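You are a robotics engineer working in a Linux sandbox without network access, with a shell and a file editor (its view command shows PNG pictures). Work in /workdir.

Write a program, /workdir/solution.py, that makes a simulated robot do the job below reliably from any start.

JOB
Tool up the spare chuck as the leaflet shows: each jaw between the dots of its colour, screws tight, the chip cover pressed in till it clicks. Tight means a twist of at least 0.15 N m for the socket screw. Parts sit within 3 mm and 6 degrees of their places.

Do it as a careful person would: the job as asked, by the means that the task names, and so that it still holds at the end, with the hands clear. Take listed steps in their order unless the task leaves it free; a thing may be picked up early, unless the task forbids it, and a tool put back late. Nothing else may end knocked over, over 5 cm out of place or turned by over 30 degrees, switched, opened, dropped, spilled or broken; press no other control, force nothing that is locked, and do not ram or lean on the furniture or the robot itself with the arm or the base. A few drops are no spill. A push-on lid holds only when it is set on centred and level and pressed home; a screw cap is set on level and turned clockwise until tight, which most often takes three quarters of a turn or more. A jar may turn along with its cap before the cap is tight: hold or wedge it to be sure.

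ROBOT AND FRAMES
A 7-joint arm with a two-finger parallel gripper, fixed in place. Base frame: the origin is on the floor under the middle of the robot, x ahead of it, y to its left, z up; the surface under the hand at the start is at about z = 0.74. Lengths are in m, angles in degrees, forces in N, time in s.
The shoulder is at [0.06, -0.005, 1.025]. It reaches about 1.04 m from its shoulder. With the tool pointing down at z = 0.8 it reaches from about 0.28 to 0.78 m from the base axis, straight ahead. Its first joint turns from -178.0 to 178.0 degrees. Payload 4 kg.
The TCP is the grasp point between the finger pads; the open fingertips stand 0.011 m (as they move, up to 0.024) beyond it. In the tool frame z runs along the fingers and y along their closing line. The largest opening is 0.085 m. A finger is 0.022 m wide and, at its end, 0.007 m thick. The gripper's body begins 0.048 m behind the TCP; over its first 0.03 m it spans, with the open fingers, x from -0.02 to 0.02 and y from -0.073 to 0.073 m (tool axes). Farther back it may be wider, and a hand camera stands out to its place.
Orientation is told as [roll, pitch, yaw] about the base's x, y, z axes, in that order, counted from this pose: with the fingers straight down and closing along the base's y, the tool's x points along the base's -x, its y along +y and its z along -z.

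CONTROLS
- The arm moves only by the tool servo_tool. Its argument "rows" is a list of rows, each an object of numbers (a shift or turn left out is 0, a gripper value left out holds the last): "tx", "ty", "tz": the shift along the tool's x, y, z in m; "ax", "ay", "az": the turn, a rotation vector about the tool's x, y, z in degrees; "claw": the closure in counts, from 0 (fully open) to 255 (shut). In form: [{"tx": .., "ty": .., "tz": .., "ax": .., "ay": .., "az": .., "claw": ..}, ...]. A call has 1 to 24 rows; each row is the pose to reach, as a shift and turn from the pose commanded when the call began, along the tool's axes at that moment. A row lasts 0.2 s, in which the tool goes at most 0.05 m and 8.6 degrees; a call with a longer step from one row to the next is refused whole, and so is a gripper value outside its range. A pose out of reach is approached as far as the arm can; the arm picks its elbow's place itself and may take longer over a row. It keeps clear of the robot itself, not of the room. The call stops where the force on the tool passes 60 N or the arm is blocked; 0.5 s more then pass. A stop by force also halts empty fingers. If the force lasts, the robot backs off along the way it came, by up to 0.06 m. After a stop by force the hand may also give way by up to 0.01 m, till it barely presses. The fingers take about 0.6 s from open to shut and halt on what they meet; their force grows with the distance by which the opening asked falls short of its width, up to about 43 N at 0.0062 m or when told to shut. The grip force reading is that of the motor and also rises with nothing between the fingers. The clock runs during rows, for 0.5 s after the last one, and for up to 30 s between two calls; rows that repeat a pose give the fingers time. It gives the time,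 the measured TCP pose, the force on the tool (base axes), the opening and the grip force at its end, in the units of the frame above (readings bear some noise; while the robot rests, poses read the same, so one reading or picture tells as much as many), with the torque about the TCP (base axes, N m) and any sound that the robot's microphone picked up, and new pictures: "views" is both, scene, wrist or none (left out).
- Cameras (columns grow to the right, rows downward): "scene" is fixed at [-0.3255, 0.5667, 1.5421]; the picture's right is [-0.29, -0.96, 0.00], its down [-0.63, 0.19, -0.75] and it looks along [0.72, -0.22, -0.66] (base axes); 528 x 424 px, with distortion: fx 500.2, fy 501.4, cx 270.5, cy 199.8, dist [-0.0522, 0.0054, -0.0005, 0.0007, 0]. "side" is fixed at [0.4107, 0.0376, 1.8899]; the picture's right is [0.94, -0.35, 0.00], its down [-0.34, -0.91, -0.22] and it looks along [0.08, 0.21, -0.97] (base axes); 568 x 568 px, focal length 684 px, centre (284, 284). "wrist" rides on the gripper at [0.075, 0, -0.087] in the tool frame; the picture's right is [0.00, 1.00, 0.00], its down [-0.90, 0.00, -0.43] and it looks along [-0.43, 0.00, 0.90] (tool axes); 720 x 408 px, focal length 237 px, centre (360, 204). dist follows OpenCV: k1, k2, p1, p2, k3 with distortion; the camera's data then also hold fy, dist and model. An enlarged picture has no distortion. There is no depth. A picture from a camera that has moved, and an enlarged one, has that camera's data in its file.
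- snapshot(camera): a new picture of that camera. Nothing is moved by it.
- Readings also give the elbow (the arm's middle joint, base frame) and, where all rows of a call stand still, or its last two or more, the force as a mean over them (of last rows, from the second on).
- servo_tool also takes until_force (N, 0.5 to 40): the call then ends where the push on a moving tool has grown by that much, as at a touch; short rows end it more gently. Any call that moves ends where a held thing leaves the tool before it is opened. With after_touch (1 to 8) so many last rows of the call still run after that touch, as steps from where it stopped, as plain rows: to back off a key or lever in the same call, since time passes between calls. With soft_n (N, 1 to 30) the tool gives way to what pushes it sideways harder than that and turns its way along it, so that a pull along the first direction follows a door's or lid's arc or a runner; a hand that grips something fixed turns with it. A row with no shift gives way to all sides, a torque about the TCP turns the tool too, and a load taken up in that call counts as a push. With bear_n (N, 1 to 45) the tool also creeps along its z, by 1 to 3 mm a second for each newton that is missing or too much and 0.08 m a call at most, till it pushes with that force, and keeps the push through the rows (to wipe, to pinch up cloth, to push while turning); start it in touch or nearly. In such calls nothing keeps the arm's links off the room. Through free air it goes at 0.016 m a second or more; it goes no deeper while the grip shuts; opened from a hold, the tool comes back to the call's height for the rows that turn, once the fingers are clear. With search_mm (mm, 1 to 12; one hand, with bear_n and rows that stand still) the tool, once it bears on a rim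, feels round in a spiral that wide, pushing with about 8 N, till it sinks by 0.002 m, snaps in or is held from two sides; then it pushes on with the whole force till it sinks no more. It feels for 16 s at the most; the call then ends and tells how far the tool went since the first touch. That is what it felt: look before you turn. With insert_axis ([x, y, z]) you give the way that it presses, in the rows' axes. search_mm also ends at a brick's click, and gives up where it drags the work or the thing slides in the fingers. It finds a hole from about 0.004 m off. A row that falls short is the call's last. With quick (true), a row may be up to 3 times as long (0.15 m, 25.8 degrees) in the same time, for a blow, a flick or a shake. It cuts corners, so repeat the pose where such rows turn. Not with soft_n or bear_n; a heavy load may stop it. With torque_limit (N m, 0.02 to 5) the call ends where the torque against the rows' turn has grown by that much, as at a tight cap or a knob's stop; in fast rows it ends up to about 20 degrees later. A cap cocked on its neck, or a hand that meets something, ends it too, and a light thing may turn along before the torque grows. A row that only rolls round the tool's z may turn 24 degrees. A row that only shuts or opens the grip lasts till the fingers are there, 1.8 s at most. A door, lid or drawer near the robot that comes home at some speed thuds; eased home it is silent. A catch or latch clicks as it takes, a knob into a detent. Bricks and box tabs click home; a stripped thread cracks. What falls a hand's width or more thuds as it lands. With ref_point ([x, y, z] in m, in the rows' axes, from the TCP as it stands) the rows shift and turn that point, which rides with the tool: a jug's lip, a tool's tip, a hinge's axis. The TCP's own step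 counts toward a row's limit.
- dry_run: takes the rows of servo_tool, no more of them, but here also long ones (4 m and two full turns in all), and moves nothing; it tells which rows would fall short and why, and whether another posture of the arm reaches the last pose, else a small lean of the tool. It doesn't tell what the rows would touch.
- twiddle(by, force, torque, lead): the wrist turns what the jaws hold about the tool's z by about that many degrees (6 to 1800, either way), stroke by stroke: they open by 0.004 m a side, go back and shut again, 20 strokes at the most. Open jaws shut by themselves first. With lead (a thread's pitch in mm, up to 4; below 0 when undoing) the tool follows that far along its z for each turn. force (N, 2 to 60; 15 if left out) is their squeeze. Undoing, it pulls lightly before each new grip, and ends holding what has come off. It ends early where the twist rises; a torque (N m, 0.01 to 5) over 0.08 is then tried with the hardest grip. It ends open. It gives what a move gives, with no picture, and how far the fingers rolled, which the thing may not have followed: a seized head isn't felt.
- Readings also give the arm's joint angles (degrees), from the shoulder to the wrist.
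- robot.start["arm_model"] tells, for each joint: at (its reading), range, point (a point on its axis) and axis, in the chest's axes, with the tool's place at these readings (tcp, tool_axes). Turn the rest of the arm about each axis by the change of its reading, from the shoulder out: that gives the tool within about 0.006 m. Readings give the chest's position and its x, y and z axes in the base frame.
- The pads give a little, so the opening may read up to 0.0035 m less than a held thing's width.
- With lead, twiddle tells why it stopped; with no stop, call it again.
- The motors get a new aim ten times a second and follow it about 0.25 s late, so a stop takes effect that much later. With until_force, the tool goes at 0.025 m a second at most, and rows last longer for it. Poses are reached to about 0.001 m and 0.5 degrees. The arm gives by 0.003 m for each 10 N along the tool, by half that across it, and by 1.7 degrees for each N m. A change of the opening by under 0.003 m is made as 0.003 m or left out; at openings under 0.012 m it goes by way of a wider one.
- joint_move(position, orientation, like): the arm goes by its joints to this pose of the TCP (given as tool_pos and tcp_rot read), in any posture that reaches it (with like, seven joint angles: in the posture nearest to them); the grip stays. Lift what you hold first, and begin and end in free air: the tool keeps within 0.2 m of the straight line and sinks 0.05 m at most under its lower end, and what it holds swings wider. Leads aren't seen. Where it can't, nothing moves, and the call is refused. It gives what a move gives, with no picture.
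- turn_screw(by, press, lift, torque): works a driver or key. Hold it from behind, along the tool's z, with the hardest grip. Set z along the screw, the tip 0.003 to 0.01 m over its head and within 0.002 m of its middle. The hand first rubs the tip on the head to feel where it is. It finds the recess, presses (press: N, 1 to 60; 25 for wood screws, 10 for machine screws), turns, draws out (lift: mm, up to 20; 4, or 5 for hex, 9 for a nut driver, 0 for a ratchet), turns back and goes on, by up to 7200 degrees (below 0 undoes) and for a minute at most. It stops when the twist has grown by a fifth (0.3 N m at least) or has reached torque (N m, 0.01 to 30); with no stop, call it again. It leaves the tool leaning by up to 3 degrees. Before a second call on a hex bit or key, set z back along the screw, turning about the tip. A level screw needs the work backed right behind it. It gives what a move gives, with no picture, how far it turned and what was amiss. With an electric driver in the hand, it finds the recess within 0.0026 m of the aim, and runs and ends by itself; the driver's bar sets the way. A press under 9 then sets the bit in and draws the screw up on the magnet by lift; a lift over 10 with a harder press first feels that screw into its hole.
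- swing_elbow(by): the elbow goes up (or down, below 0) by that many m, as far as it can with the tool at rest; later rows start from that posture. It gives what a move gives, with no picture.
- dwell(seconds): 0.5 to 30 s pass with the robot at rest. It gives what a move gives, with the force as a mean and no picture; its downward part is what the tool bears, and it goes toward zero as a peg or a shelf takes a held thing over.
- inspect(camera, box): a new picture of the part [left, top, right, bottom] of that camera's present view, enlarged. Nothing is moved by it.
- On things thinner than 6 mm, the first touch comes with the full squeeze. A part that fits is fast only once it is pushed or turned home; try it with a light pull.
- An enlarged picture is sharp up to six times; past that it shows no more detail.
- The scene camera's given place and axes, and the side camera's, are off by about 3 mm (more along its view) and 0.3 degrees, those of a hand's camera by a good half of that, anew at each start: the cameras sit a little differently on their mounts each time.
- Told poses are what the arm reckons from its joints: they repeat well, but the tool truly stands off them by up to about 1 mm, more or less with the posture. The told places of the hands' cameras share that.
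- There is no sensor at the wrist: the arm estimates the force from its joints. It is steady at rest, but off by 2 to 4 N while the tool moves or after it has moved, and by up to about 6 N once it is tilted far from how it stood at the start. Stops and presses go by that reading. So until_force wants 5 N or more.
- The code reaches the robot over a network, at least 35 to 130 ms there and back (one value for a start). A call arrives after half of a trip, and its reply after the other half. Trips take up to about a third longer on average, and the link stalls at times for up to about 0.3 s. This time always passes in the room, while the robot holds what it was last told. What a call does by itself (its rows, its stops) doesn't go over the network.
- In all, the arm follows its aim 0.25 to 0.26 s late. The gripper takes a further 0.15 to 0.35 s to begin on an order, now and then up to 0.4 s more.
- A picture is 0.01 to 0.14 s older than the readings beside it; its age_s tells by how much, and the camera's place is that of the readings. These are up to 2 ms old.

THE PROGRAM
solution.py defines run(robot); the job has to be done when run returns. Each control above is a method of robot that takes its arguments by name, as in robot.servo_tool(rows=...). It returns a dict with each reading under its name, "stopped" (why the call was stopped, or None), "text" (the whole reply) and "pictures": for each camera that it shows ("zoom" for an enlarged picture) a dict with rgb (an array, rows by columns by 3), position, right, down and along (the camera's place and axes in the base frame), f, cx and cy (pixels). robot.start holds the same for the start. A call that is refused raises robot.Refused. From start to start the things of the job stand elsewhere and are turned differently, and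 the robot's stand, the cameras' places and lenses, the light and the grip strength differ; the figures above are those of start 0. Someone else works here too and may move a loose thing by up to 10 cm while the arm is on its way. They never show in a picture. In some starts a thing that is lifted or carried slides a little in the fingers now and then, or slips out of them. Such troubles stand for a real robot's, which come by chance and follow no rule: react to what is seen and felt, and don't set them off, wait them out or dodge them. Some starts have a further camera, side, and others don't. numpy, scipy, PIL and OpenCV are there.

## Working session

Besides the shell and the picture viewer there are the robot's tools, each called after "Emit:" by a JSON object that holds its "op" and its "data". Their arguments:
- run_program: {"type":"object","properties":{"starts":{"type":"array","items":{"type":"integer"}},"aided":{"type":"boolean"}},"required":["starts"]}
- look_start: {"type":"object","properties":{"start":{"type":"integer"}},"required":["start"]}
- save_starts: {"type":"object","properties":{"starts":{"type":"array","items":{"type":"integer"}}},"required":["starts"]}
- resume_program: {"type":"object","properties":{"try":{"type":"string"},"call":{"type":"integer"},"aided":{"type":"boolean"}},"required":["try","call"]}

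Start 0 reads:
time: 0.0
tool_pos: [0.4215, 0.1843, 1.0517]
tcp_rot: [0.0, 0.0, 0.0]
wrist_force: [0.0, 0.0, 0.0]
ft_torque: [0.0, 0.0, 0.0]
opening: 0.0851
grip_force: 0.1
joint angles: [0.4, 17.0, -35.6, 88.7, 10.0, 77.5, 143.1]
elbow: [0.1801, -0.006, 1.4282]
chest position: [-0.0, -0.0, 1.0247]
chest axes: [[1.0, -0.0002, 0.0], [0.0002, 1.0, 0.0], [0.0, 0.0, 1.0]]
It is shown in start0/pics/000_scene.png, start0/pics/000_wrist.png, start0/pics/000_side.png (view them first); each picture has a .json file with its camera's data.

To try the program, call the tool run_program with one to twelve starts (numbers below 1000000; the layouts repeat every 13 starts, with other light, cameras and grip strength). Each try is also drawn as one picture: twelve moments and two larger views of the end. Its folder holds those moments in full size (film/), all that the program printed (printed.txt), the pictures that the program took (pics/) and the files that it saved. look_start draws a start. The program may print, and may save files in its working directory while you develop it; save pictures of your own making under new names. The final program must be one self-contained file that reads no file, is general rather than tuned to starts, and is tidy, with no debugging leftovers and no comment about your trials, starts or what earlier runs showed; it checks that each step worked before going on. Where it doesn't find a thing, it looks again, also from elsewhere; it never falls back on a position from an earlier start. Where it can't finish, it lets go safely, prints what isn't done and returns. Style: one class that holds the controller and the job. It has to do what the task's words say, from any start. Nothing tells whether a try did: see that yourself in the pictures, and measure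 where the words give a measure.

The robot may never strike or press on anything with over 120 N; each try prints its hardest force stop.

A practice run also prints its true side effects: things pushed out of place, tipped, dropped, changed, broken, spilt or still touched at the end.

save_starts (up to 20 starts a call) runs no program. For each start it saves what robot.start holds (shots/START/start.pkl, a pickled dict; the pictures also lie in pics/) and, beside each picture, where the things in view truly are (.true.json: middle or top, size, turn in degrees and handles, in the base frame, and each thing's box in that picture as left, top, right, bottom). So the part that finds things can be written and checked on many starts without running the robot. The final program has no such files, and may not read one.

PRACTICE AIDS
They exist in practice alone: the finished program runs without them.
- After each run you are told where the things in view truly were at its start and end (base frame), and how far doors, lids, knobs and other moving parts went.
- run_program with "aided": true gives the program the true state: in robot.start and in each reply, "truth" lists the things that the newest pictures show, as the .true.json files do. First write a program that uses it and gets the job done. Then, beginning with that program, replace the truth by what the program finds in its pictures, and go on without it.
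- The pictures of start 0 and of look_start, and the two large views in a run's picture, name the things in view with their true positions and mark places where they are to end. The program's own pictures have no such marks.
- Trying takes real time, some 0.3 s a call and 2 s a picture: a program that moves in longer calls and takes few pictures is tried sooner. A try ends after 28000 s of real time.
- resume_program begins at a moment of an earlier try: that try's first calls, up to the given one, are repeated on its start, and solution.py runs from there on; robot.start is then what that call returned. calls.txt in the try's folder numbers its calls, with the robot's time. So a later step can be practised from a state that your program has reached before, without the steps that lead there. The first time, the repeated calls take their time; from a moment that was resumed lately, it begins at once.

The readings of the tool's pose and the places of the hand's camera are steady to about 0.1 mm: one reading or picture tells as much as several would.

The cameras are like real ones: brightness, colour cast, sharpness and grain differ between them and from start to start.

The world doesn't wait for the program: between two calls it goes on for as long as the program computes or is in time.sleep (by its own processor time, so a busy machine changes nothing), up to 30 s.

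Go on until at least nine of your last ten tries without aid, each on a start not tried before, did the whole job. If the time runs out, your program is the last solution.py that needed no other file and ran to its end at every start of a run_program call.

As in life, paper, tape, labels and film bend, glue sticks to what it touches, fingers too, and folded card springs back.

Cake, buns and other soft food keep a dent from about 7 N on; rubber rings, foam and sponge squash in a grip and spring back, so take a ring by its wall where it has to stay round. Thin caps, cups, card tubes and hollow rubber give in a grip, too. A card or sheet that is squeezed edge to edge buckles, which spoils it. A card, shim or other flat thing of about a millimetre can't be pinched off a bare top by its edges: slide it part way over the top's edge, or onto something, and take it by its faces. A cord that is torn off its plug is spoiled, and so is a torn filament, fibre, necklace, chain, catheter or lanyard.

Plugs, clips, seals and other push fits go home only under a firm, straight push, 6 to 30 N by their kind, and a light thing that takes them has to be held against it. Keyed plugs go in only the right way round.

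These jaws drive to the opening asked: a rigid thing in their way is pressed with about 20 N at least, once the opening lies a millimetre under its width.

```bash
cd /workdir; ls -laR . | head -50; cat start0/pics/*.json; nproc; python3 -V
```

```text
.:
total 16
drwxr-xr-x  4 agent agent 4096 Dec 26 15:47 .
drwxr-xr-x 22 root  root  4096 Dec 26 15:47 ..
drwxr-xr-x  2 agent agent 4096 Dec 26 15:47 pics
drwxr-xr-x  3 agent agent 4096 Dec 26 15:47 start0

./pics:
total 8
drwxr-xr-x 2 agent agent 4096 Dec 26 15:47 .
drwxr-xr-x 4 agent agent 4096 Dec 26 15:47 ..

./start0:
total 12
drwxr-xr-x 3 agent agent 4096 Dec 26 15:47 .
drwxr-xr-x 4 agent agent 4096 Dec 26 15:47 ..
drwxr-xr-x 2 agent agent 4096 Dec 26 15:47 pics

./start0/pics:
total 1324
drwxr-xr-x 2 agent agent   4096 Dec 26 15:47 .
drwxr-xr-x 3 agent agent   4096 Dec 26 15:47 ..
-rw-r--r-- 1 agent agent    279 Jan  1  1970 000_scene.json
-rw-r--r-- 1 agent agent 370863 Jan  1  1970 000_scene.png
-rw-r--r-- 1 agent agent    198 Jan  1  1970 000_side.json
-rw-r--r-- 1 agent agent 547211 Jan  1  1970 000_side.png
-rw-r--r-- 1 agent agent    196 Jan  1  1970 000_wrist.json
-rw-r--r-- 1 agent agent 410262 Jan  1  1970 000_wrist.png
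{"position": [-0.3255, 0.5667, 1.5421], "right": [-0.2854, -0.9584, 0.0], "down": [-0.6288, 0.1872, -0.7547], "along": [0.7233, -0.2154, -0.6561], "f": 500.2, "cx": 270.5, "cy": 199.8, "fy": 501.4, "dist": [-0.0522, 0.0054, -0.0005, 0.0007, 0], "model": "radial", "age_s": 0.115}{"position": [0.4107, 0.0376, 1.8899], "right": [0.9365, -0.3507, 0.0], "down": [-0.3418, -0.9126, -0.2244], "along": [0.0787, 0.2102, -0.9745], "f": 684.0, "cx": 284.0, "cy": 284.0, "age_s": 0.109}{"position": [0.3471, 0.1838, 1.1386], "right": [-0.0002, 1.0, 0.0009], "down": [0.9018, -0.0002, 0.4321], "along": [0.4321, 0.0009, -0.9018], "f": 237.0, "cx": 360.0, "cy": 204.0, "age_s": 0.129}2
Python 3.13.15
```

View /workdir/start0/pics/000_scene.png

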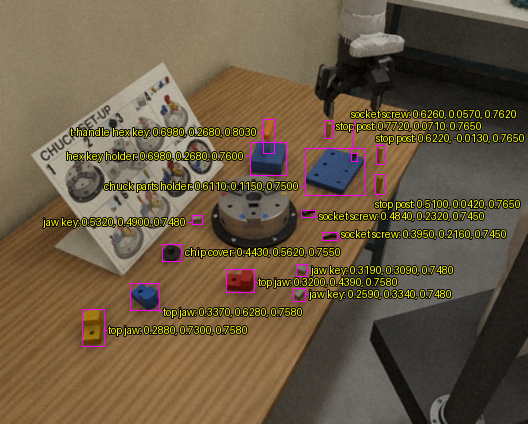

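View /workdir/start0/pics/000_wrist.png

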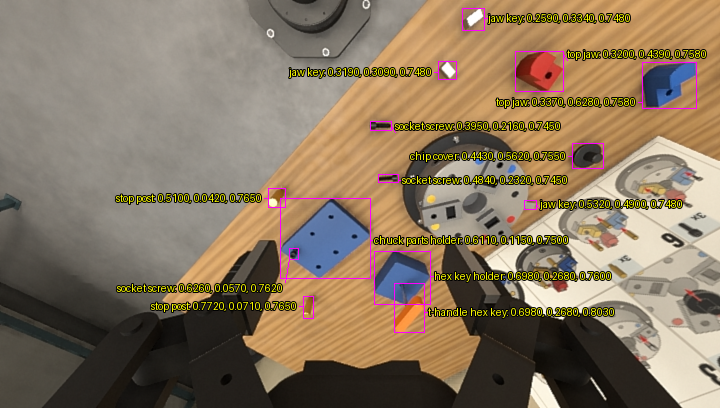

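View /workdir/start0/pics/000_side.png

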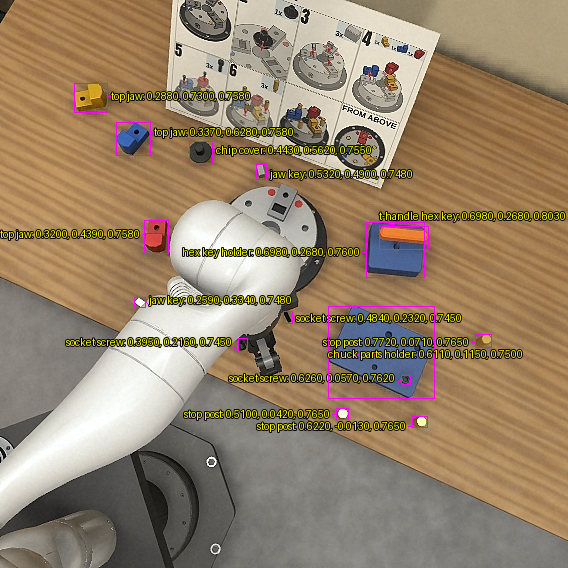

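Emit:
{"op": "save_starts", "data": {"starts": [0,1,2,3,4,5,6,7,8,9,10,11,12]}}

```text
shots/0: start.pkl, pics/000_scene.true.json, pics/000_wrist.true.json, pics/000_side.true.json
shots/1: start.pkl, pics/000_scene.true.json, pics/000_wrist.true.json, pics/000_side.true.json
shots/2: start.pkl, pics/000_scene.true.json, pics/000_wrist.true.json, pics/000_side.true.json
shots/3: start.pkl, pics/000_scene.true.json, pics/000_wrist.true.json, pics/000_side.true.json
shots/4: start.pkl, pics/000_scene.true.json, pics/000_wrist.true.json, pics/000_side.true.json
shots/5: start.pkl, pics/000_scene.true.json, pics/000_wrist.true.json, pics/000_side.true.json
shots/6: start.pkl, pics/000_scene.true.json, pics/000_wrist.true.json, pics/000_side.true.json
shots/7: start.pkl, pics/000_scene.true.json, pics/000_wrist.true.json, pics/000_side.true.json
shots/8: start.pkl, pics/000_scene.true.json, pics/000_wrist.true.json, pics/000_side.true.json
shots/9: start.pkl, pics/000_scene.true.json, pics/000_wrist.true.json, pics/000_side.true.json
shots/10: start.pkl, pics/000_scene.true.json, pics/000_wrist.true.json, pics/000_side.true.json
shots/11: start.pkl, pics/000_scene.true.json, pics/000_wrist.true.json, pics/000_side.true.json
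shots/12: start.pkl, pics/000_scene.true.json, pics/000_wrist.true.json, pics/000_side.true.json
```

```bash
cd /workdir; ls -R shots | head -40; cat shots/0/pics/*side.true.json; pip list 2>/dev/null; free -g
```

```text
shots:
0
1
10
11
12
2
3
4
5
6
7
8
9

shots/0:
pics
start.pkl

shots/0/pics:
000_scene.json
000_scene.png
000_scene.true.json
000_side.json
000_side.png
000_side.true.json
000_wrist.json
000_wrist.png
000_wrist.true.json

shots/1:
pics
start.pkl

shots/1/pics:
000_scene.json
000_scene.png
000_scene.true.json
000_side.json
000_side.png
{"time_s": 0.0, "things": [{"name": "jaw key", "centre": [0.259, 0.334, 0.748], "size": [0.012, 0.02, 0.016], "yaw": 35.0, "tilt": 0, "foot_top_z": [0.74, 0.756], "box": [134, 297, 145, 307]}, {"name": "top jaw", "centre": [0.32, 0.439, 0.758], "size": [0.054, 0.03, 0.036], "yaw": 67.0, "tilt": 0, "foot_top_z": [0.74, 0.776], "box": [144, 220, 168, 253]}, {"name": "stop post", "centre": [0.772, 0.071, 0.765], "size": [0.016, 0.016, 0.051], "yaw": -73.0, "tilt": 0, "foot_top_z": [0.74, 0.791], "box": [475, 334, 491, 347]}, {"name": "jaw key", "centre": [0.532, 0.49, 0.748], "size": [0.012, 0.02, 0.016], "yaw": 172.0, "tilt": 0, "foot_top_z": [0.74, 0.756], "box": [256, 164, 266, 179]}, {"name": "top jaw", "centre": [0.337, 0.628, 0.758], "size": [0.054, 0.03, 0.036], "yaw": 34.0, "tilt": 0, "foot_top_z": [0.74, 0.776], "box": [116, 122, 150, 155]}, {"name": "stop post", "centre": [0.51, 0.042, 0.765], "size": [0.016, 0.016, 0.051], "yaw": 150.0, "tilt": 0, "foot_top_z": [0.74, 0.791], "box": [336, 408, 348, 419]}, {"name": "jaw key", "centre": [0.319, 0.309, 0.748], "size": [0.012, 0.02, 0.016], "yaw": 139.0, "tilt": 0, "foot_top_z": [0.74, 0.756]}, {"name": "top jaw", "centre": [0.288, 0.73, 0.758], "size": [0.054, 0.03,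 0.036], "yaw": 172.0, "tilt": 0, "foot_top_z": [0.74, 0.776], "box": [74, 83, 107, 112]}, {"name": "stop post", "centre": [0.622, -0.013, 0.765], "size": [0.016, 0.016, 0.051], "yaw": -53.0, "tilt": 0, "foot_top_z": [0.74, 0.791], "box": [412, 416, 427, 427]}, {"name": "socket screw", "centre": [0.395, 0.216, 0.745], "size": [0.013, 0.013, 0.033], "yaw": 88.0, "tilt": 82, "foot_top_z": [0.737, 0.754], "box": [238, 338, 247, 351]}, {"name": "socket screw", "centre": [0.484, 0.232, 0.745], "size": [0.013, 0.013, 0.033], "yaw": -83.0, "tilt": 82, "foot_top_z": [0.737, 0.754], "box": [283, 311, 292, 323]}, {"name": "socket screw", "centre": [0.626, 0.057, 0.762], "size": [0.013, 0.013, 0.033], "yaw": -45.0, "tilt": 0, "foot_top_z": [0.746, 0.779], "box": [401, 375, 410, 384]}, {"name": "chip cover", "centre": [0.443, 0.562, 0.755], "size": [0.042, 0.042, 0.03], "yaw": -66.0, "tilt": 0, "foot_top_z": [0.74, 0.77], "box": [189, 141, 212, 163]}, {"name": "t-handle hex key", "centre": [0.698, 0.268, 0.803], "size": [0.076, 0.018, 0.114], "yaw": -26.0, "tilt": 0, "foot_top_z": [0.746, 0.86], "box": [379, 226, 428, 249]}, {"name": "chuck parts holder", "centre": [0.611, 0.115, 0.75], "size": [0.15, 0.104, 0.02], "yaw": -45.0, "tilt": 0, "foot_top_z": [0.74, 0.76], "box": [328, 306, 434, 398]}, {"name": "hex key holder", "centre": [0.698, 0.268, 0.76], "size": [0.09, 0.08, 0.04], "yaw": -26.0, "tilt": 0, "foot_top_z": [0.74, 0.78], "box": [366, 222, 424, 277]}]}               total        used        free      shared  buff/cache   available
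Mem:               3           0           3           0           0           3
Swap:              0           0           0
```

```bash
cd /workdir; cat > mont.py <<'E'
import sys, cv2, numpy as np
def mont(files, out, cols=3, scale=1.0, label=True):
    ims=[cv2.imread(f) if isinstance(f,str) else f for f in files]
    h=max(i.shape[0] for i in ims); w=max(i.shape[1] for i in ims)
    rows=(len(ims)+cols-1)//cols
    M=np.zeros((rows*h,cols*w,3),np.uint8)
    for k,i in enumerate(ims):
        M[k//cols*h:k//cols*h+i.shape[0],k%cols*w:k%cols*w+i.shape[1]]=i
        if label: cv2.putText(M,(files[k][-28:] if isinstance(files[k],str) else str(k)),(k%cols*w+3,k//cols*h+14),0,0.45,(0,255,255),1)
    if scale!=1: M=cv2.resize(M,None,fx=scale,fy=scale,interpolation=cv2.INTER_AREA if scale<1 else cv2.INTER_CUBIC)
    cv2.imwrite(out,M)
if __name__=="__main__":
    mont(sys.argv[4:],sys.argv[1],int(sys.argv[2]),float(sys.argv[3]))
E
python3 mont.py /tmp/a.png 4 1 shots/{1,2,3,4,5,6,7,8,9,10,11,12}/pics/000_scene.png
python3 - <<'E'
import pickle
s=pickle.load(open('shots/0/start.pkl','rb'))
for k,v in s.items():
    if k!='pictures': print(k,':',v)
for k,v in s['pictures'].items(): print(k,{a:(b if a!='rgb' else b.shape) for a,b in v.items()})
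for i in range(13):
    s=pickle.load(open(f'shots/{i}/start.pkl','rb'))
    print(i,s['tool_pos'],s['tcp_rot'],[ (k,v['rgb'].shape,v['f'],v['position']) for k,v in s['pictures'].items()])
import cv2,scipy,numpy;print(cv2.__version__,scipy.__version__,numpy.__version__)
E
```

```text
stopped : None
text : time: 0.0
tool_pos: [0.4215, 0.1843, 1.0517]
tcp_rot: [0.0, 0.0, 0.0]
wrist_force: [0.0, 0.0, 0.0]
ft_torque: [0.0, 0.0, 0.0]
opening: 0.0851
grip_force: 0.1
joint angles: [0.4, 17.0, -35.6, 88.7, 10.0, 77.5, 143.1]
elbow: [0.1801, -0.006, 1.4282]
chest position: [-0.0, -0.0, 1.0247]
chest axes: [[1.0, -0.0002, 0.0], [0.0002, 1.0, 0.0], [0.0, 0.0, 1.0]]
time : 0.0
tool_pos : [0.4215, 0.1843, 1.0517]
tcp_rot : [0.0, 0.0, 0.0]
wrist_force : [0.0, 0.0, 0.0]
ft_torque : [0.0, 0.0, 0.0]
opening : 0.0851
grip_force : 0.1
joint angles : [0.4, 17.0, -35.6, 88.7, 10.0, 77.5, 143.1]
elbow : [0.1801, -0.006, 1.4282]
chest position : [-0.0, -0.0, 1.0247]
chest axes : [[1.0, -0.0002, 0.0], [0.0002, 1.0, 0.0], [0.0, 0.0, 1.0]]
arm_model : {'at': [0.36, 17.04, -35.6, 88.71, 10.04, 77.45, 143.08], 'range': [[-175.0, 175.0], [-126.0, 126.0], [-175.0, 175.0], [2.0, 145.0], [-175.0, 175.0], [-117.0, 117.0], [-175.0, 175.0]], 'point': [[0.06, 0.0, -0.1284], [0.06, -0.0054, 0.0], [0.1217, -0.0114, 0.2011], [0.1798, -0.0058, 0.4034], [0.3388, 0.1217, 0.3593], [0.4213, 0.184, 0.3364], [0.4213, 0.1842, 0.1689]], 'axis': [[0.0, 0.0, 1.0], [-0.0063, 1.0, 0.0], [-0.293, -0.0018, -0.9561], [-0.5616, 0.8096, 0.1705], [-0.7802, -0.5868, 0.2166], [-0.6011, 0.7992, 0.0003], [-0.0004, -0.0006, 1.0]], 'slides': [False, False, False, False, False, False, False], 'tcp': [0.4213, 0.1843, 0.0269], 'tool_axes': [[-1.0, -0.0004, -0.0004], [-0.0004, 1.0, 0.0006], [0.0004, 0.0006, -1.0]]}
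scene {'position': array([-0.3255,  0.5667,  1.5421]), 'right': array([-0.2854, -0.9584,  0.    ]), 'down': array([-0.6288,  0.1872, -0.7547]), 'along': array([ 0.7233, -0.2154, -0.6561]), 'f': 500.2, 'cx': 270.5, 'cy': 199.8, 'fy': 501.4, 'dist': array([-0.0522,  0.0054, -0.0005,  0.0007,  0.    ]), 'model': 'radial', 'age_s': 0.115, 'rgb': (424, 528, 3)}
wrist {'position': array([0.3471, 0.1838, 1.1386]), 'right': array([-2.e-04,  1.e+00,  9.e-04]), 'down': array([ 9.018e-01, -2.000e-04,  4.321e-01]), 'along': array([ 4.321e-01,  9.000e-04, -9.018e-01]), 'f': 237.0, 'cx': 360.0, 'cy': 204.0, 'age_s': 0.129, 'rgb': (408, 720, 3)}
side {'position': array([0.4107, 0.0376, 1.8899]), 'right': array([ 0.9365, -0.3507,  0.    ]), 'down': array([-0.3418, -0.9126, -0.2244]), 'along': array([ 0.0787,  0.2102, -0.9745]), 'f': 684.0, 'cx': 284.0, 'cy': 284.0, 'age_s': 0.109, 'rgb': (568, 568, 3)}
0 [0.4215, 0.1843, 1.0517] [0.0, 0.0, 0.0] [('scene', (424, 528, 3), 500.2, array([-0.3255,  0.5667,  1.5421])), ('wrist', (408, 720, 3), 237.0, array([0.3471, 0.1838, 1.1386])), ('side', (568, 568, 3), 684.0, array([0.4107, 0.0376, 1.8899]))]
1 [0.3538, -0.2933, 1.0949] [0.1, 0.0, 0.0] [('scene', (424, 528, 3), 439.1, array([ 0.2339, -0.7777,  1.6443])), ('wrist', (408, 720, 3), 237.0, array([ 0.2795, -0.2934,  1.1821])), ('side', (568, 568, 3), 773.1, array([0.7068, 0.1899, 2.1281]))]
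2 [0.0014, 0.3766, 1.0748] [0.1, 0.0, 0.1] [('scene', (424, 528, 3), 510.2, array([ 0.3272, -0.3722,  1.4221])), ('wrist', (408, 720, 3), 237.0, array([-0.0742,  0.3769,  1.1617])), ('side', (568, 568, 3), 566.0, array([0.1584, 0.3008, 1.8136]))]
3 [0.1639, 0.4297, 1.0605] [0.0, 0.0, 0.0] [('scene', (424, 528, 3), 479.0, array([ 0.3233, -0.3158,  1.6223])), ('wrist', (408, 720, 3), 237.0, array([0.0891, 0.4306, 1.1477])), ('side', (568, 568, 3), 471.8, array([0.1896, 0.242 , 1.8191]))]
4 [0.4713, 0.1944, 1.0387] [0.0, 0.0, 0.0] [('scene', (424, 528, 3), 473.7, array([ 0.0416, -0.6386,  1.6612])), ('wrist', (408, 720, 3), 237.0, array([0.3959, 0.195 , 1.1256])), ('side', (568, 568, 3), 615.2, array([0.4977, 0.0182, 1.828 ]))]
5 [0.4749, 0.2647, 1.0233] [0.0, 0.0, 0.0] [('scene', (424, 528, 3), 524.8, array([-0.0861,  0.5987,  1.5365])), ('wrist', (408, 720, 3), 237.0, array([0.4001, 0.2651, 1.1103])), ('side', (568, 568, 3), 572.2, array([0.5407, 0.3588, 1.8315]))]
6 [0.4388, -0.136, 1.0436] [0.0, 0.0, -0.2] [('scene', (424, 528, 3), 547.9, array([ 0.1091, -0.8473,  1.5865])), ('wrist', (408, 720, 3), 237.0, array([ 0.3635, -0.1352,  1.1307])), ('side', (568, 568, 3), 780.3, array([ 0.1488, -0.5699,  2.1717]))]
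7 [0.1939, 0.4164, 1.0737] [0.0, 0.0, 0.1] [('scene', (424, 528, 3), 565.3, array([-0.2967,  0.3037,  1.4488])), ('wrist', (408, 720, 3), 237.0, array([0.1182, 0.416 , 1.1606])), ('side', (568, 568, 3), 599.6, array([0.3959, 0.0232, 1.8705]))]
8 [0.4045, -0.2184, 1.12] [0.0, 0.0, 0.0] [('scene', (424, 528, 3), 565.3, array([0.3402, 0.4687, 1.918 ])), ('wrist', (408, 720, 3), 237.0, array([ 0.3301, -0.2184,  1.2071])), ('side', (568, 568, 3), 670.1, array([ 0.3888, -0.1842,  1.7858]))]
9 [0.4596, 0.0089, 1.1164] [0.1, 0.0, -0.1] [('scene', (424, 528, 3), 488.0, array([-0.1458,  0.4972,  1.5968])), ('wrist', (408, 720, 3), 237.0, array([0.3841, 0.0092, 1.2034])), ('side', (568, 568, 3), 581.5, array([0.3225, 0.1791, 1.852 ]))]
10 [0.4525, 0.3006, 1.0643] [0.0, 0.0, 0.0] [('scene', (424, 528, 3), 565.3, array([-0.28  ,  0.2977,  1.3679])), ('wrist', (408, 720, 3), 237.0, array([0.3768, 0.3007, 1.1512])), ('side', (568, 568, 3), 554.5, array([ 0.6821, -0.116 ,  1.7859]))]
11 [0.0856, 0.4514, 1.0701] [0.0, 0.0, 0.0] [('scene', (424, 528, 3), 468.6, array([ 0.6565, -0.3377,  1.5083])), ('wrist', (408, 720, 3), 237.0, array([0.01  , 0.4521, 1.1568])), ('side', (568, 568, 3), 674.8, array([0.1274, 0.0884, 1.7454]))]
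12 [0.455, 0.0661, 1.0269] [0.0, 0.0, -0.1] [('scene', (424, 528, 3), 507.9, array([-0.216 ,  0.2964,  1.4171])), ('wrist', (408, 720, 3), 237.0, array([0.3797, 0.0658, 1.1143])), ('side', (568, 568, 3), 753.4, array([ 0.106 , -0.1941,  2.1029]))]
4.12.0 1.16.1 2.3.5
```

View /tmp/a.png

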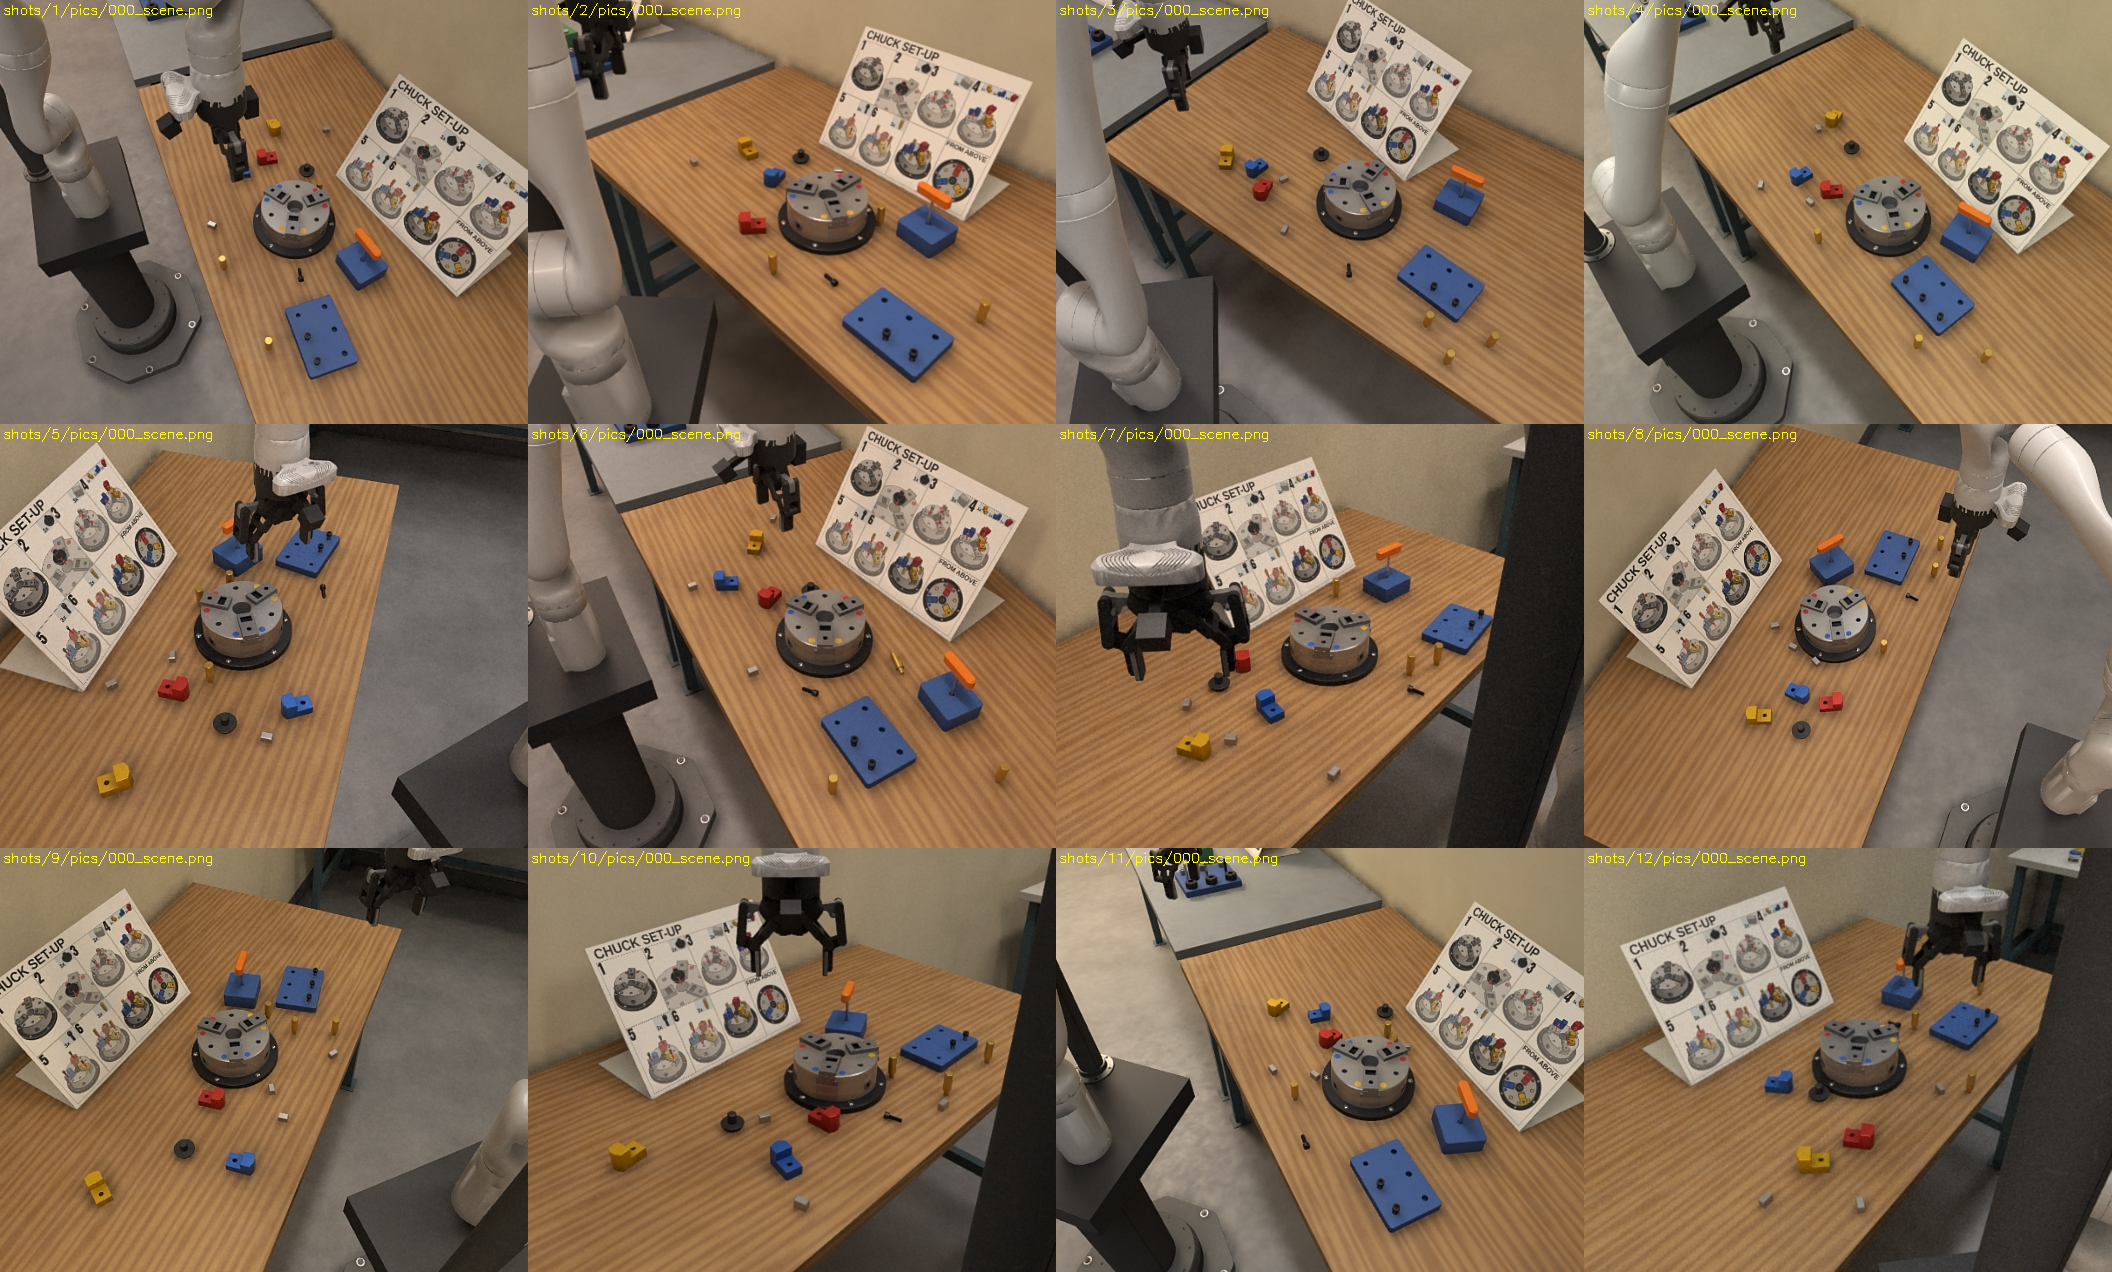

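```bash
cd /workdir; cat > truth.py <<'E'
import json,glob,sys
def truth(i):
    T={}
    for f in sorted(glob.glob(f'shots/{i}/pics/*.true.json')):
        for t in json.load(open(f))['things']:
            T[(t['name'],tuple(t['centre']))]=t
    return [T[k] for k in sorted(T)]
if __name__=="__main__":
  for i in sys.argv[1:]:
    print('==',i)
    import math
    for t in truth(i):
        print('  ',t['name'][:12],t['centre'],'r=%.2f'%math.hypot(*t['centre'][:2]),t['yaw'],t['tilt'],t['size'] if 'holder' in t['name'] or i=='0' else '', {k:v for k,v in t.items() if k not in('name','centre','yaw','tilt','size','box','foot_top_z')} or '')
E
python3 truth.py 0 1 6 8
python3 - <<'E'
from truth import truth
import math
for i in range(13):
    T=truth(i)
    print(i,len(T),[(t['name'][:6],t['tilt']) for t in T if t['tilt']>5], 'r',round(min(math.hypot(*t['centre'][:2]) for t in T),2),round(max(math.hypot(*t['centre'][:2]) for t in T),2), set(tuple(t['size']) for t in T if t['name'] in('socket screw','stop post','jaw key','chip cover','top jaw','t-handle hex key')) if i<4 else '', min(t['foot_top_z'][0] for t in T if t['tilt']==0))
E
cat > solution.py <<'E'
import numpy as np
def run(robot):
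    print(robot.start.keys())
    for t in robot.start.get('truth',[]): print(t)
    r=robot.inspect(camera='side',box=[165,0,305,140])
    print(r['text'])
    r=robot.inspect(camera='side',box=[300,0,440,140])
    r=robot.inspect(camera='side',box=[260,70,400,210])
    r=robot.inspect(camera='scene',box=[30,60,230,280])
    r=robot.inspect(camera='scene',box=[205,160,305,260])
    r=robot.inspect(camera='wrist',box=[400,130,540,250])
    print({k:(v if k!='rgb' else v.shape) for k,v in r['pictures']['zoom'].items()})
E
```

```text
== 0
   chip cover [0.443, 0.562, 0.755] r=0.72 -66.0 0 [0.042, 0.042, 0.03] 
   chuck parts  [0.611, 0.115, 0.75] r=0.62 -45.0 0 [0.15, 0.104, 0.02] 
   hex key hold [0.698, 0.268, 0.76] r=0.75 -26.0 0 [0.09, 0.08, 0.04] 
   jaw key [0.259, 0.334, 0.748] r=0.42 35.0 0 [0.012, 0.02, 0.016] 
   jaw key [0.319, 0.309, 0.748] r=0.44 139.0 0 [0.012, 0.02, 0.016] 
   jaw key [0.532, 0.49, 0.748] r=0.72 172.0 0 [0.012, 0.02, 0.016] 
   socket screw [0.395, 0.216, 0.745] r=0.45 88.0 82 [0.013, 0.013, 0.033] 
   socket screw [0.484, 0.232, 0.745] r=0.54 -83.0 82 [0.013, 0.013, 0.033] 
   socket screw [0.626, 0.057, 0.762] r=0.63 -45.0 0 [0.013, 0.013, 0.033] 
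   stop post [0.51, 0.042, 0.765] r=0.51 150.0 0 [0.016, 0.016, 0.051] 
   stop post [0.622, -0.013, 0.765] r=0.62 -53.0 0 [0.016, 0.016, 0.051] 
   stop post [0.772, 0.071, 0.765] r=0.78 -73.0 0 [0.016, 0.016, 0.051] 
   t-handle hex [0.698, 0.268, 0.803] r=0.75 -26.0 0 [0.076, 0.018, 0.114] 
   top jaw [0.288, 0.73, 0.758] r=0.78 172.0 0 [0.054, 0.03, 0.036] 
   top jaw [0.32, 0.439, 0.758] r=0.54 67.0 0 [0.054, 0.03, 0.036] 
   top jaw [0.337, 0.628, 0.758] r=0.71 34.0 0 [0.054, 0.03, 0.036] 
== 1
   chip cover [0.607, -0.116, 0.755] r=0.62 -99.0 0  
   chuck parts  [0.443, -0.529, 0.75] r=0.69 -94.0 0 [0.15, 0.104, 0.02] 
   hex key hold [0.598, -0.421, 0.76] r=0.73 -82.0 0 [0.09, 0.08, 0.04] 
   jaw key [0.322, -0.184, 0.748] r=0.37 43.0 0  
   jaw key [0.534, 0.192, 0.748] r=0.57 -49.0 0  
   jaw key [0.724, -0.001, 0.748] r=0.72 -108.0 0  
   socket screw [0.41, -0.579, 0.762] r=0.71 -94.0 0  
   socket screw [0.414, -0.527, 0.762] r=0.67 -94.0 0  
   socket screw [0.464, -0.384, 0.745] r=0.60 74.0 82  
   stop post [0.311, -0.303, 0.765] r=0.43 -164.0 0  
   stop post [0.336, -0.51, 0.765] r=0.61 -102.0 0  
   stop post [0.603, -0.196, 0.765] r=0.63 -23.0 0  
   t-handle hex [0.598, -0.421, 0.803] r=0.73 -82.0 0  
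   top jaw [0.441, -0.055, 0.758] r=0.44 -13.0 0  
   top jaw [0.525, -0.038, 0.758] r=0.53 -11.0 0  
   top jaw [0.587, 0.063, 0.758] r=0.59 83.0 0  
== 6
   chip cover [0.555, -0.064, 0.755] r=0.56 -93.0 0  
   chuck parts  [0.454, -0.447, 0.75] r=0.64 -88.0 0 [0.15, 0.104, 0.02] 
   jaw key [0.326, 0.077, 0.748] r=0.33 -90.0 0  
   jaw key [0.343, -0.211, 0.748] r=0.40 87.0 0  
   jaw key [0.603, 0.22, 0.748] r=0.64 135.0 0  
   leaflet [0.785, -0.106, 0.873] r=0.79 -78.0 0  
   socket screw [0.419, -0.303, 0.745] r=0.52 121.0 82  
   socket screw [0.425, -0.448, 0.762] r=0.62 -88.0 0  
   socket screw [0.426, -0.5, 0.762] r=0.66 -88.0 0  
   stop post [0.352, -0.499, 0.765] r=0.61 70.0 0  
   stop post [0.603, -0.33, 0.748] r=0.69 165.0 90  
   stop post [0.607, -0.616, 0.765] r=0.86 -114.0 0  
   t-handle hex [0.629, -0.454, 0.803] r=0.78 -93.0 0  
   top jaw [0.398, 0.048, 0.758] r=0.40 -26.0 0  
   top jaw [0.463, -0.041, 0.758] r=0.46 30.0 0  
   top jaw [0.516, 0.142, 0.758] r=0.54 -128.0 0  
== 8
   chip cover [0.624, 0.078, 0.755] r=0.63 -61.0 0  
   jaw key [0.663, -0.09, 0.748] r=0.67 62.0 0  
   jaw key [0.731, -0.107, 0.748] r=0.74 82.0 0  
   jaw key [0.798, -0.145, 0.748] r=0.81 124.0 0  
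   socket screw [0.513, -0.352, 0.745] r=0.62 176.0 82  
   socket screw [0.572, -0.505, 0.762] r=0.76 -91.0 0  
   socket screw [0.572, -0.453, 0.762] r=0.73 -91.0 0  
   stop post [0.483, -0.439, 0.765] r=0.65 -172.0 0  
   stop post [0.496, -0.533, 0.765] r=0.73 114.0 0  
   stop post [0.526, -0.177, 0.765] r=0.55 173.0 0  
   top jaw [0.587, -0.005, 0.758] r=0.59 27.0 0  
   top jaw [0.667, 0.001, 0.758] r=0.67 -6.0 0  
   top jaw [0.724, 0.085, 0.758] r=0.73 -157.0 0  
0 16 [('socket', 82), ('socket', 82)] r 0.42 0.78 {(0.054, 0.03, 0.036), (0.016, 0.016, 0.051), (0.012, 0.02, 0.016), (0.013, 0.013, 0.033), (0.076, 0.018, 0.114), (0.042, 0.042, 0.03)} 0.74
1 16 [('socket', 82)] r 0.37 0.73 {(0.054, 0.03, 0.036), (0.016, 0.016, 0.051), (0.012, 0.02, 0.016), (0.013, 0.013, 0.033), (0.076, 0.018, 0.114), (0.042, 0.042, 0.03)} 0.74
2 13 [('socket', 82)] r 0.38 0.72 {(0.054, 0.03, 0.036), (0.016, 0.016, 0.051), (0.012, 0.02, 0.016), (0.013, 0.013, 0.033), (0.042, 0.042, 0.03)} 0.74
3 13 [('socket', 82)] r 0.45 0.7 {(0.054, 0.03, 0.036), (0.016, 0.016, 0.051), (0.012, 0.02, 0.016), (0.013, 0.013, 0.033), (0.042, 0.042, 0.03)} 0.74
4 13 [] r 0.34 0.71  0.74
5 16 [('socket', 82)] r 0.46 0.8  0.74
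6 16 [('socket', 82), ('stop p', 90)] r 0.33 0.86  0.74
7 13 [('socket', 82)] r 0.4 0.89  0.74
8 13 [('socket', 82)] r 0.55 0.81  0.74
9 15 [] r 0.45 0.78  0.74
10 13 [('socket', 82)] r 0.43 0.78  0.74
11 13 [('socket', 82), ('stop p', 90)] r 0.44 0.76  0.74
12 15 [('socket', 82)] r 0.35 0.88  0.74
```

Emit:
{"op": "run_program", "data": {"starts": [0], "aided": true}}

```text
start 0: the program ran to its end; ended at 1 s after 6 calls; force stops 0; side effects: none; picture: runs/002_start0/film.png
truly, at the start (base frame, m): jaw key middle [0.259, 0.334, 0.748], turned 35.0 degrees; top jaw middle [0.32, 0.439, 0.758], turned 67.0 degrees; stop post middle [0.772, 0.071, 0.765], turned -73.0 degrees; jaw key middle [0.532, 0.49, 0.748], turned 172.0 degrees; top jaw middle [0.337, 0.628, 0.758], turned 34.0 degrees; stop post middle [0.51, 0.042, 0.765], turned 150.0 degrees; jaw key middle [0.319, 0.309, 0.748], turned 139.0 degrees; top jaw middle [0.288, 0.73, 0.758], turned 172.0 degrees; stop post middle [0.622, -0.013, 0.765], turned -53.0 degrees; socket screw middle [0.395, 0.216, 0.745], turned 88.0 degrees; socket screw middle [0.484, 0.232, 0.745], turned -83.0 degrees; socket screw middle [0.626, 0.057, 0.762], turned -45.0 degrees; chip cover middle [0.443, 0.562, 0.755], turned -66.0 degrees; t-handle hex key middle [0.698, 0.268, 0.803], turned -26.0 degrees; chuck parts holder middle [0.611, 0.115, 0.75], turned -45.0 degrees; hex key holder middle [0.698, 0.268, 0.76], turned -26.0 degrees
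truly, at the end (base frame, m): jaw key middle [0.259, 0.334, 0.748], turned 35.0 degrees; top jaw middle [0.32, 0.439, 0.758], turned 67.0 degrees; stop post middle [0.772, 0.071, 0.765], turned -73.0 degrees; jaw key middle [0.532, 0.49, 0.748], turned 172.0 degrees; top jaw middle [0.337, 0.628, 0.758], turned 34.0 degrees; stop post middle [0.51, 0.042, 0.765], turned 150.0 degrees; jaw key middle [0.319, 0.309, 0.748], turned 139.0 degrees; top jaw middle [0.288, 0.73, 0.758], turned 172.0 degrees; stop post middle [0.622, -0.013, 0.765], turned -53.0 degrees; socket screw middle [0.395, 0.216, 0.745], turned 88.0 degrees; socket screw middle [0.484, 0.232, 0.745], turned -83.0 degrees; socket screw middle [0.626, 0.057, 0.762], turned -45.0 degrees; chip cover middle [0.443, 0.562, 0.755], turned -66.0 degrees; t-handle hex key middle [0.698, 0.268, 0.803], turned -26.0 degrees; chuck parts holder middle [0.611, 0.115, 0.75], turned -45.0 degrees; hex key holder middle [0.698, 0.268, 0.76], turned -26.0 degrees
48], 'size': [0.012, 0.02, 0.016], 'yaw': 35.0, 'tilt': 0, 'foot_top_z': [0.74, 0.756]}
{'name': 'top jaw', 'centre': [0.32, 0.439, 0.758], 'size': [0.054, 0.03, 0.036], 'yaw': 67.0, 'tilt': 0, 'foot_top_z': [0.74, 0.776]}
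{'name': 'stop post', 'centre': [0.772, 0.071, 0.765], 'size': [0.016, 0.016, 0.051], 'yaw': -73.0, 'tilt': 0, 'foot_top_z': [0.74, 0.791]}
{'name': 'jaw key', 'centre': [0.532, 0.49, 0.748], 'size': [0.012, 0.02, 0.016], 'yaw': 172.0, 'tilt': 0, 'foot_top_z': [0.74, 0.756]}
{'name': 'top jaw', 'centre': [0.337, 0.628, 0.758], 'size': [0.054, 0.03, 0.036], 'yaw': 34.0, 'tilt': 0, 'foot_top_z': [0.74, 0.776]}
{'name': 'stop post', 'centre': [0.51, 0.042, 0.765], 'size': [0.016, 0.016, 0.051], 'yaw': 150.0, 'tilt': 0, 'foot_top_z': [0.74, 0.791]}
{'name': 'jaw key', 'centre': [0.319, 0.309, 0.748], 'size': [0.012, 0.02, 0.016], 'yaw': 139.0, 'tilt': 0, 'foot_top_z': [0.74, 0.756]}
{'name': 'top jaw', 'centre': [0.288, 0.73, 0.758], 'size': [0.054, 0.03, 0.036], 'yaw': 172.0, 'tilt': 0, 'foot_top_z': [0.74, 0.776]}
{'name': 'stop post', 'centre': [0.622, -0.013, 0.765], 'size': [0.016, 0.016, 0.051], 'yaw': -53.0, 'tilt': 0, 'foot_top_z': [0.74, 0.791]}
{'name': 'socket screw', 'centre': [0.395, 0.216, 0.745], 'size': [0.013, 0.013, 0.033], 'yaw': 88.0, 'tilt': 82, 'foot_top_z': [0.737, 0.754]}
{'name': 'socket screw', 'centre': [0.484, 0.232, 0.745], 'size': [0.013, 0.013, 0.033], 'yaw': -83.0, 'tilt': 82, 'foot_top_z': [0.737, 0.754]}
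{'name': 'socket screw', 'centre': [0.626, 0.057, 0.762], 'size': [0.013, 0.013, 0.033], 'yaw': -45.0, 'tilt': 0, 'foot_top_z': [0.746, 0.779]}
{'name': 'chip cover', 'centre': [0.443, 0.562, 0.755], 'size': [0.042, 0.042, 0.03], 'yaw': -66.0, 'tilt': 0, 'foot_top_z': [0.74, 0.77]}
{'name': 't-handle hex key', 'centre': [0.698, 0.268, 0.803], 'size': [0.076, 0.018, 0.114], 'yaw': -26.0, 'tilt': 0, 'foot_top_z': [0.746, 0.86]}
{'name': 'chuck parts holder', 'centre': [0.611, 0.115, 0.75], 'size': [0.15, 0.104, 0.02], 'yaw': -45.0, 'tilt': 0, 'foot_top_z': [0.74, 0.76]}
{'name': 'hex key holder', 'centre': [0.698, 0.268, 0.76], 'size': [0.09, 0.08, 0.04], 'yaw': -26.0, 'tilt': 0, 'foot_top_z': [0.74, 0.78]}
4.06 times; it has an f, cx and cy of its own
{'position': array([0.347 , 0.184 , 1.1386]), 'right': array([-6.e-04,  1.e+00,  9.e-04]), 'down': array([9.017e-01, 1.000e-04, 4.324e-01]), 'along': array([ 0.4325,  0.0011, -0.9017]), 'f': 805.6, 'cx': -14.0, 'cy': 251.6, 'age_s': 0.108, 'rgb': (408, 720, 3)}
```

```bash
cd /workdir; ls -R runs/002_start0 | head -50; cat runs/002_start0/calls.txt
```

```text
runs/002_start0:
calls.txt
film
film.png
pics
printed.txt
solution.py

runs/002_start0/film:
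00_0s.png
01_0s.png
02_0s.png
03_0s.png
04_0s.png
05_0s.png
06_1s.png
07_1s.png
08_1s.png
09_1s.png
10_1s.png
11_1s.png

runs/002_start0/pics:
000_scene.json
000_scene.png
000_side.json
000_side.png
000_wrist.json
000_wrist.png
001_zoom.json
001_zoom.png
002_zoom.json
002_zoom.png
003_zoom.json
003_zoom.png
004_zoom.json
004_zoom.png
005_zoom.json
005_zoom.png
006_zoom.json
006_zoom.png
1 0.1 s inspect
2 0.2 s inspect
3 0.3 s inspect
4 0.3 s inspect
5 0.4 s inspect
6 0.5 s inspect
```

View /workdir/runs/002_start0/film.png

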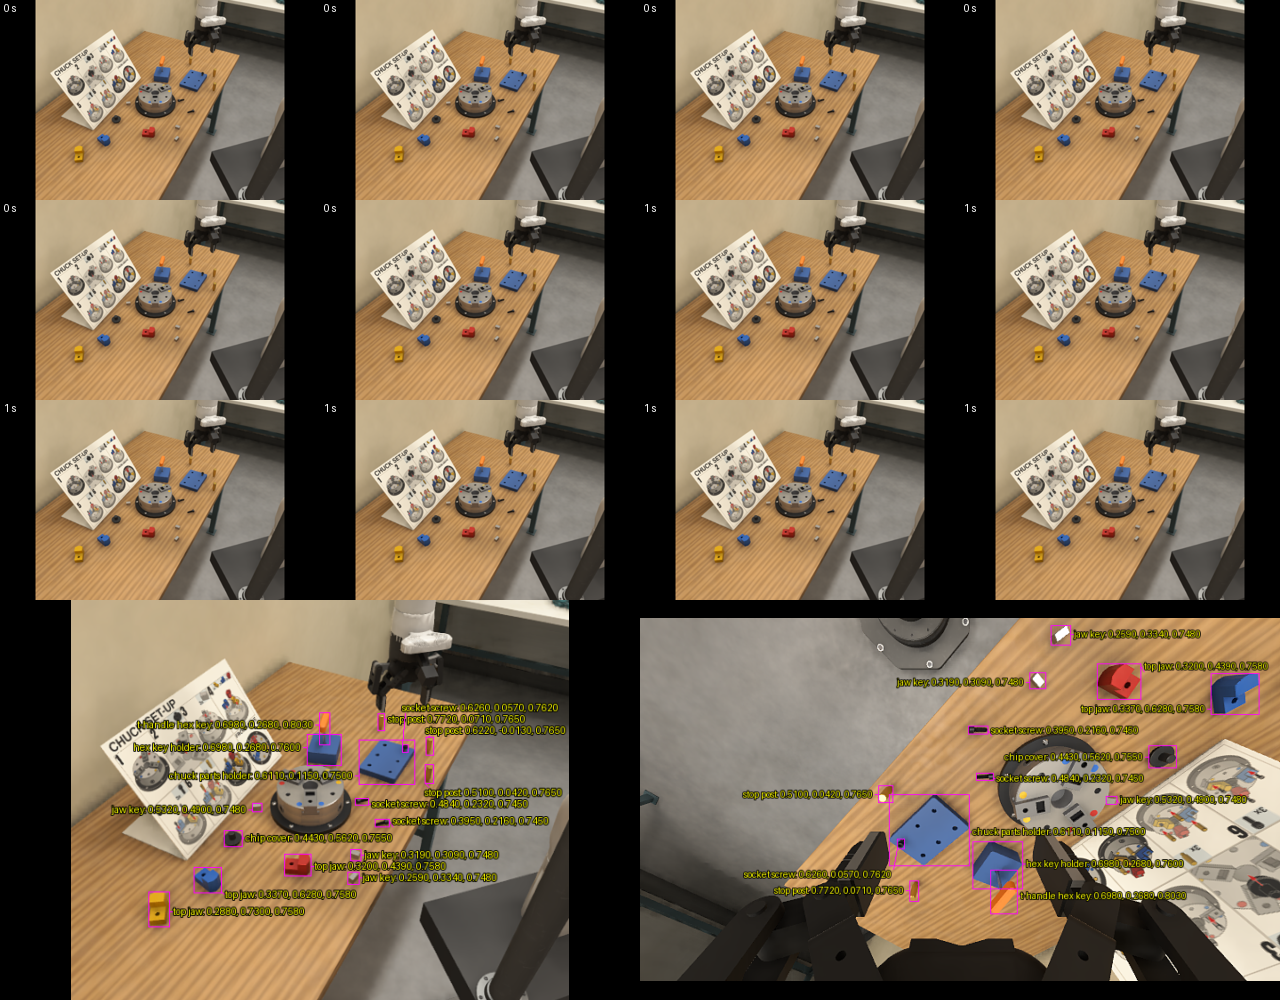

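```bash
cd /workdir; python3 mont.py /tmp/a.png 3 1 runs/002_start0/pics/00[1-6]_zoom.png
```

```text
(no output)
```

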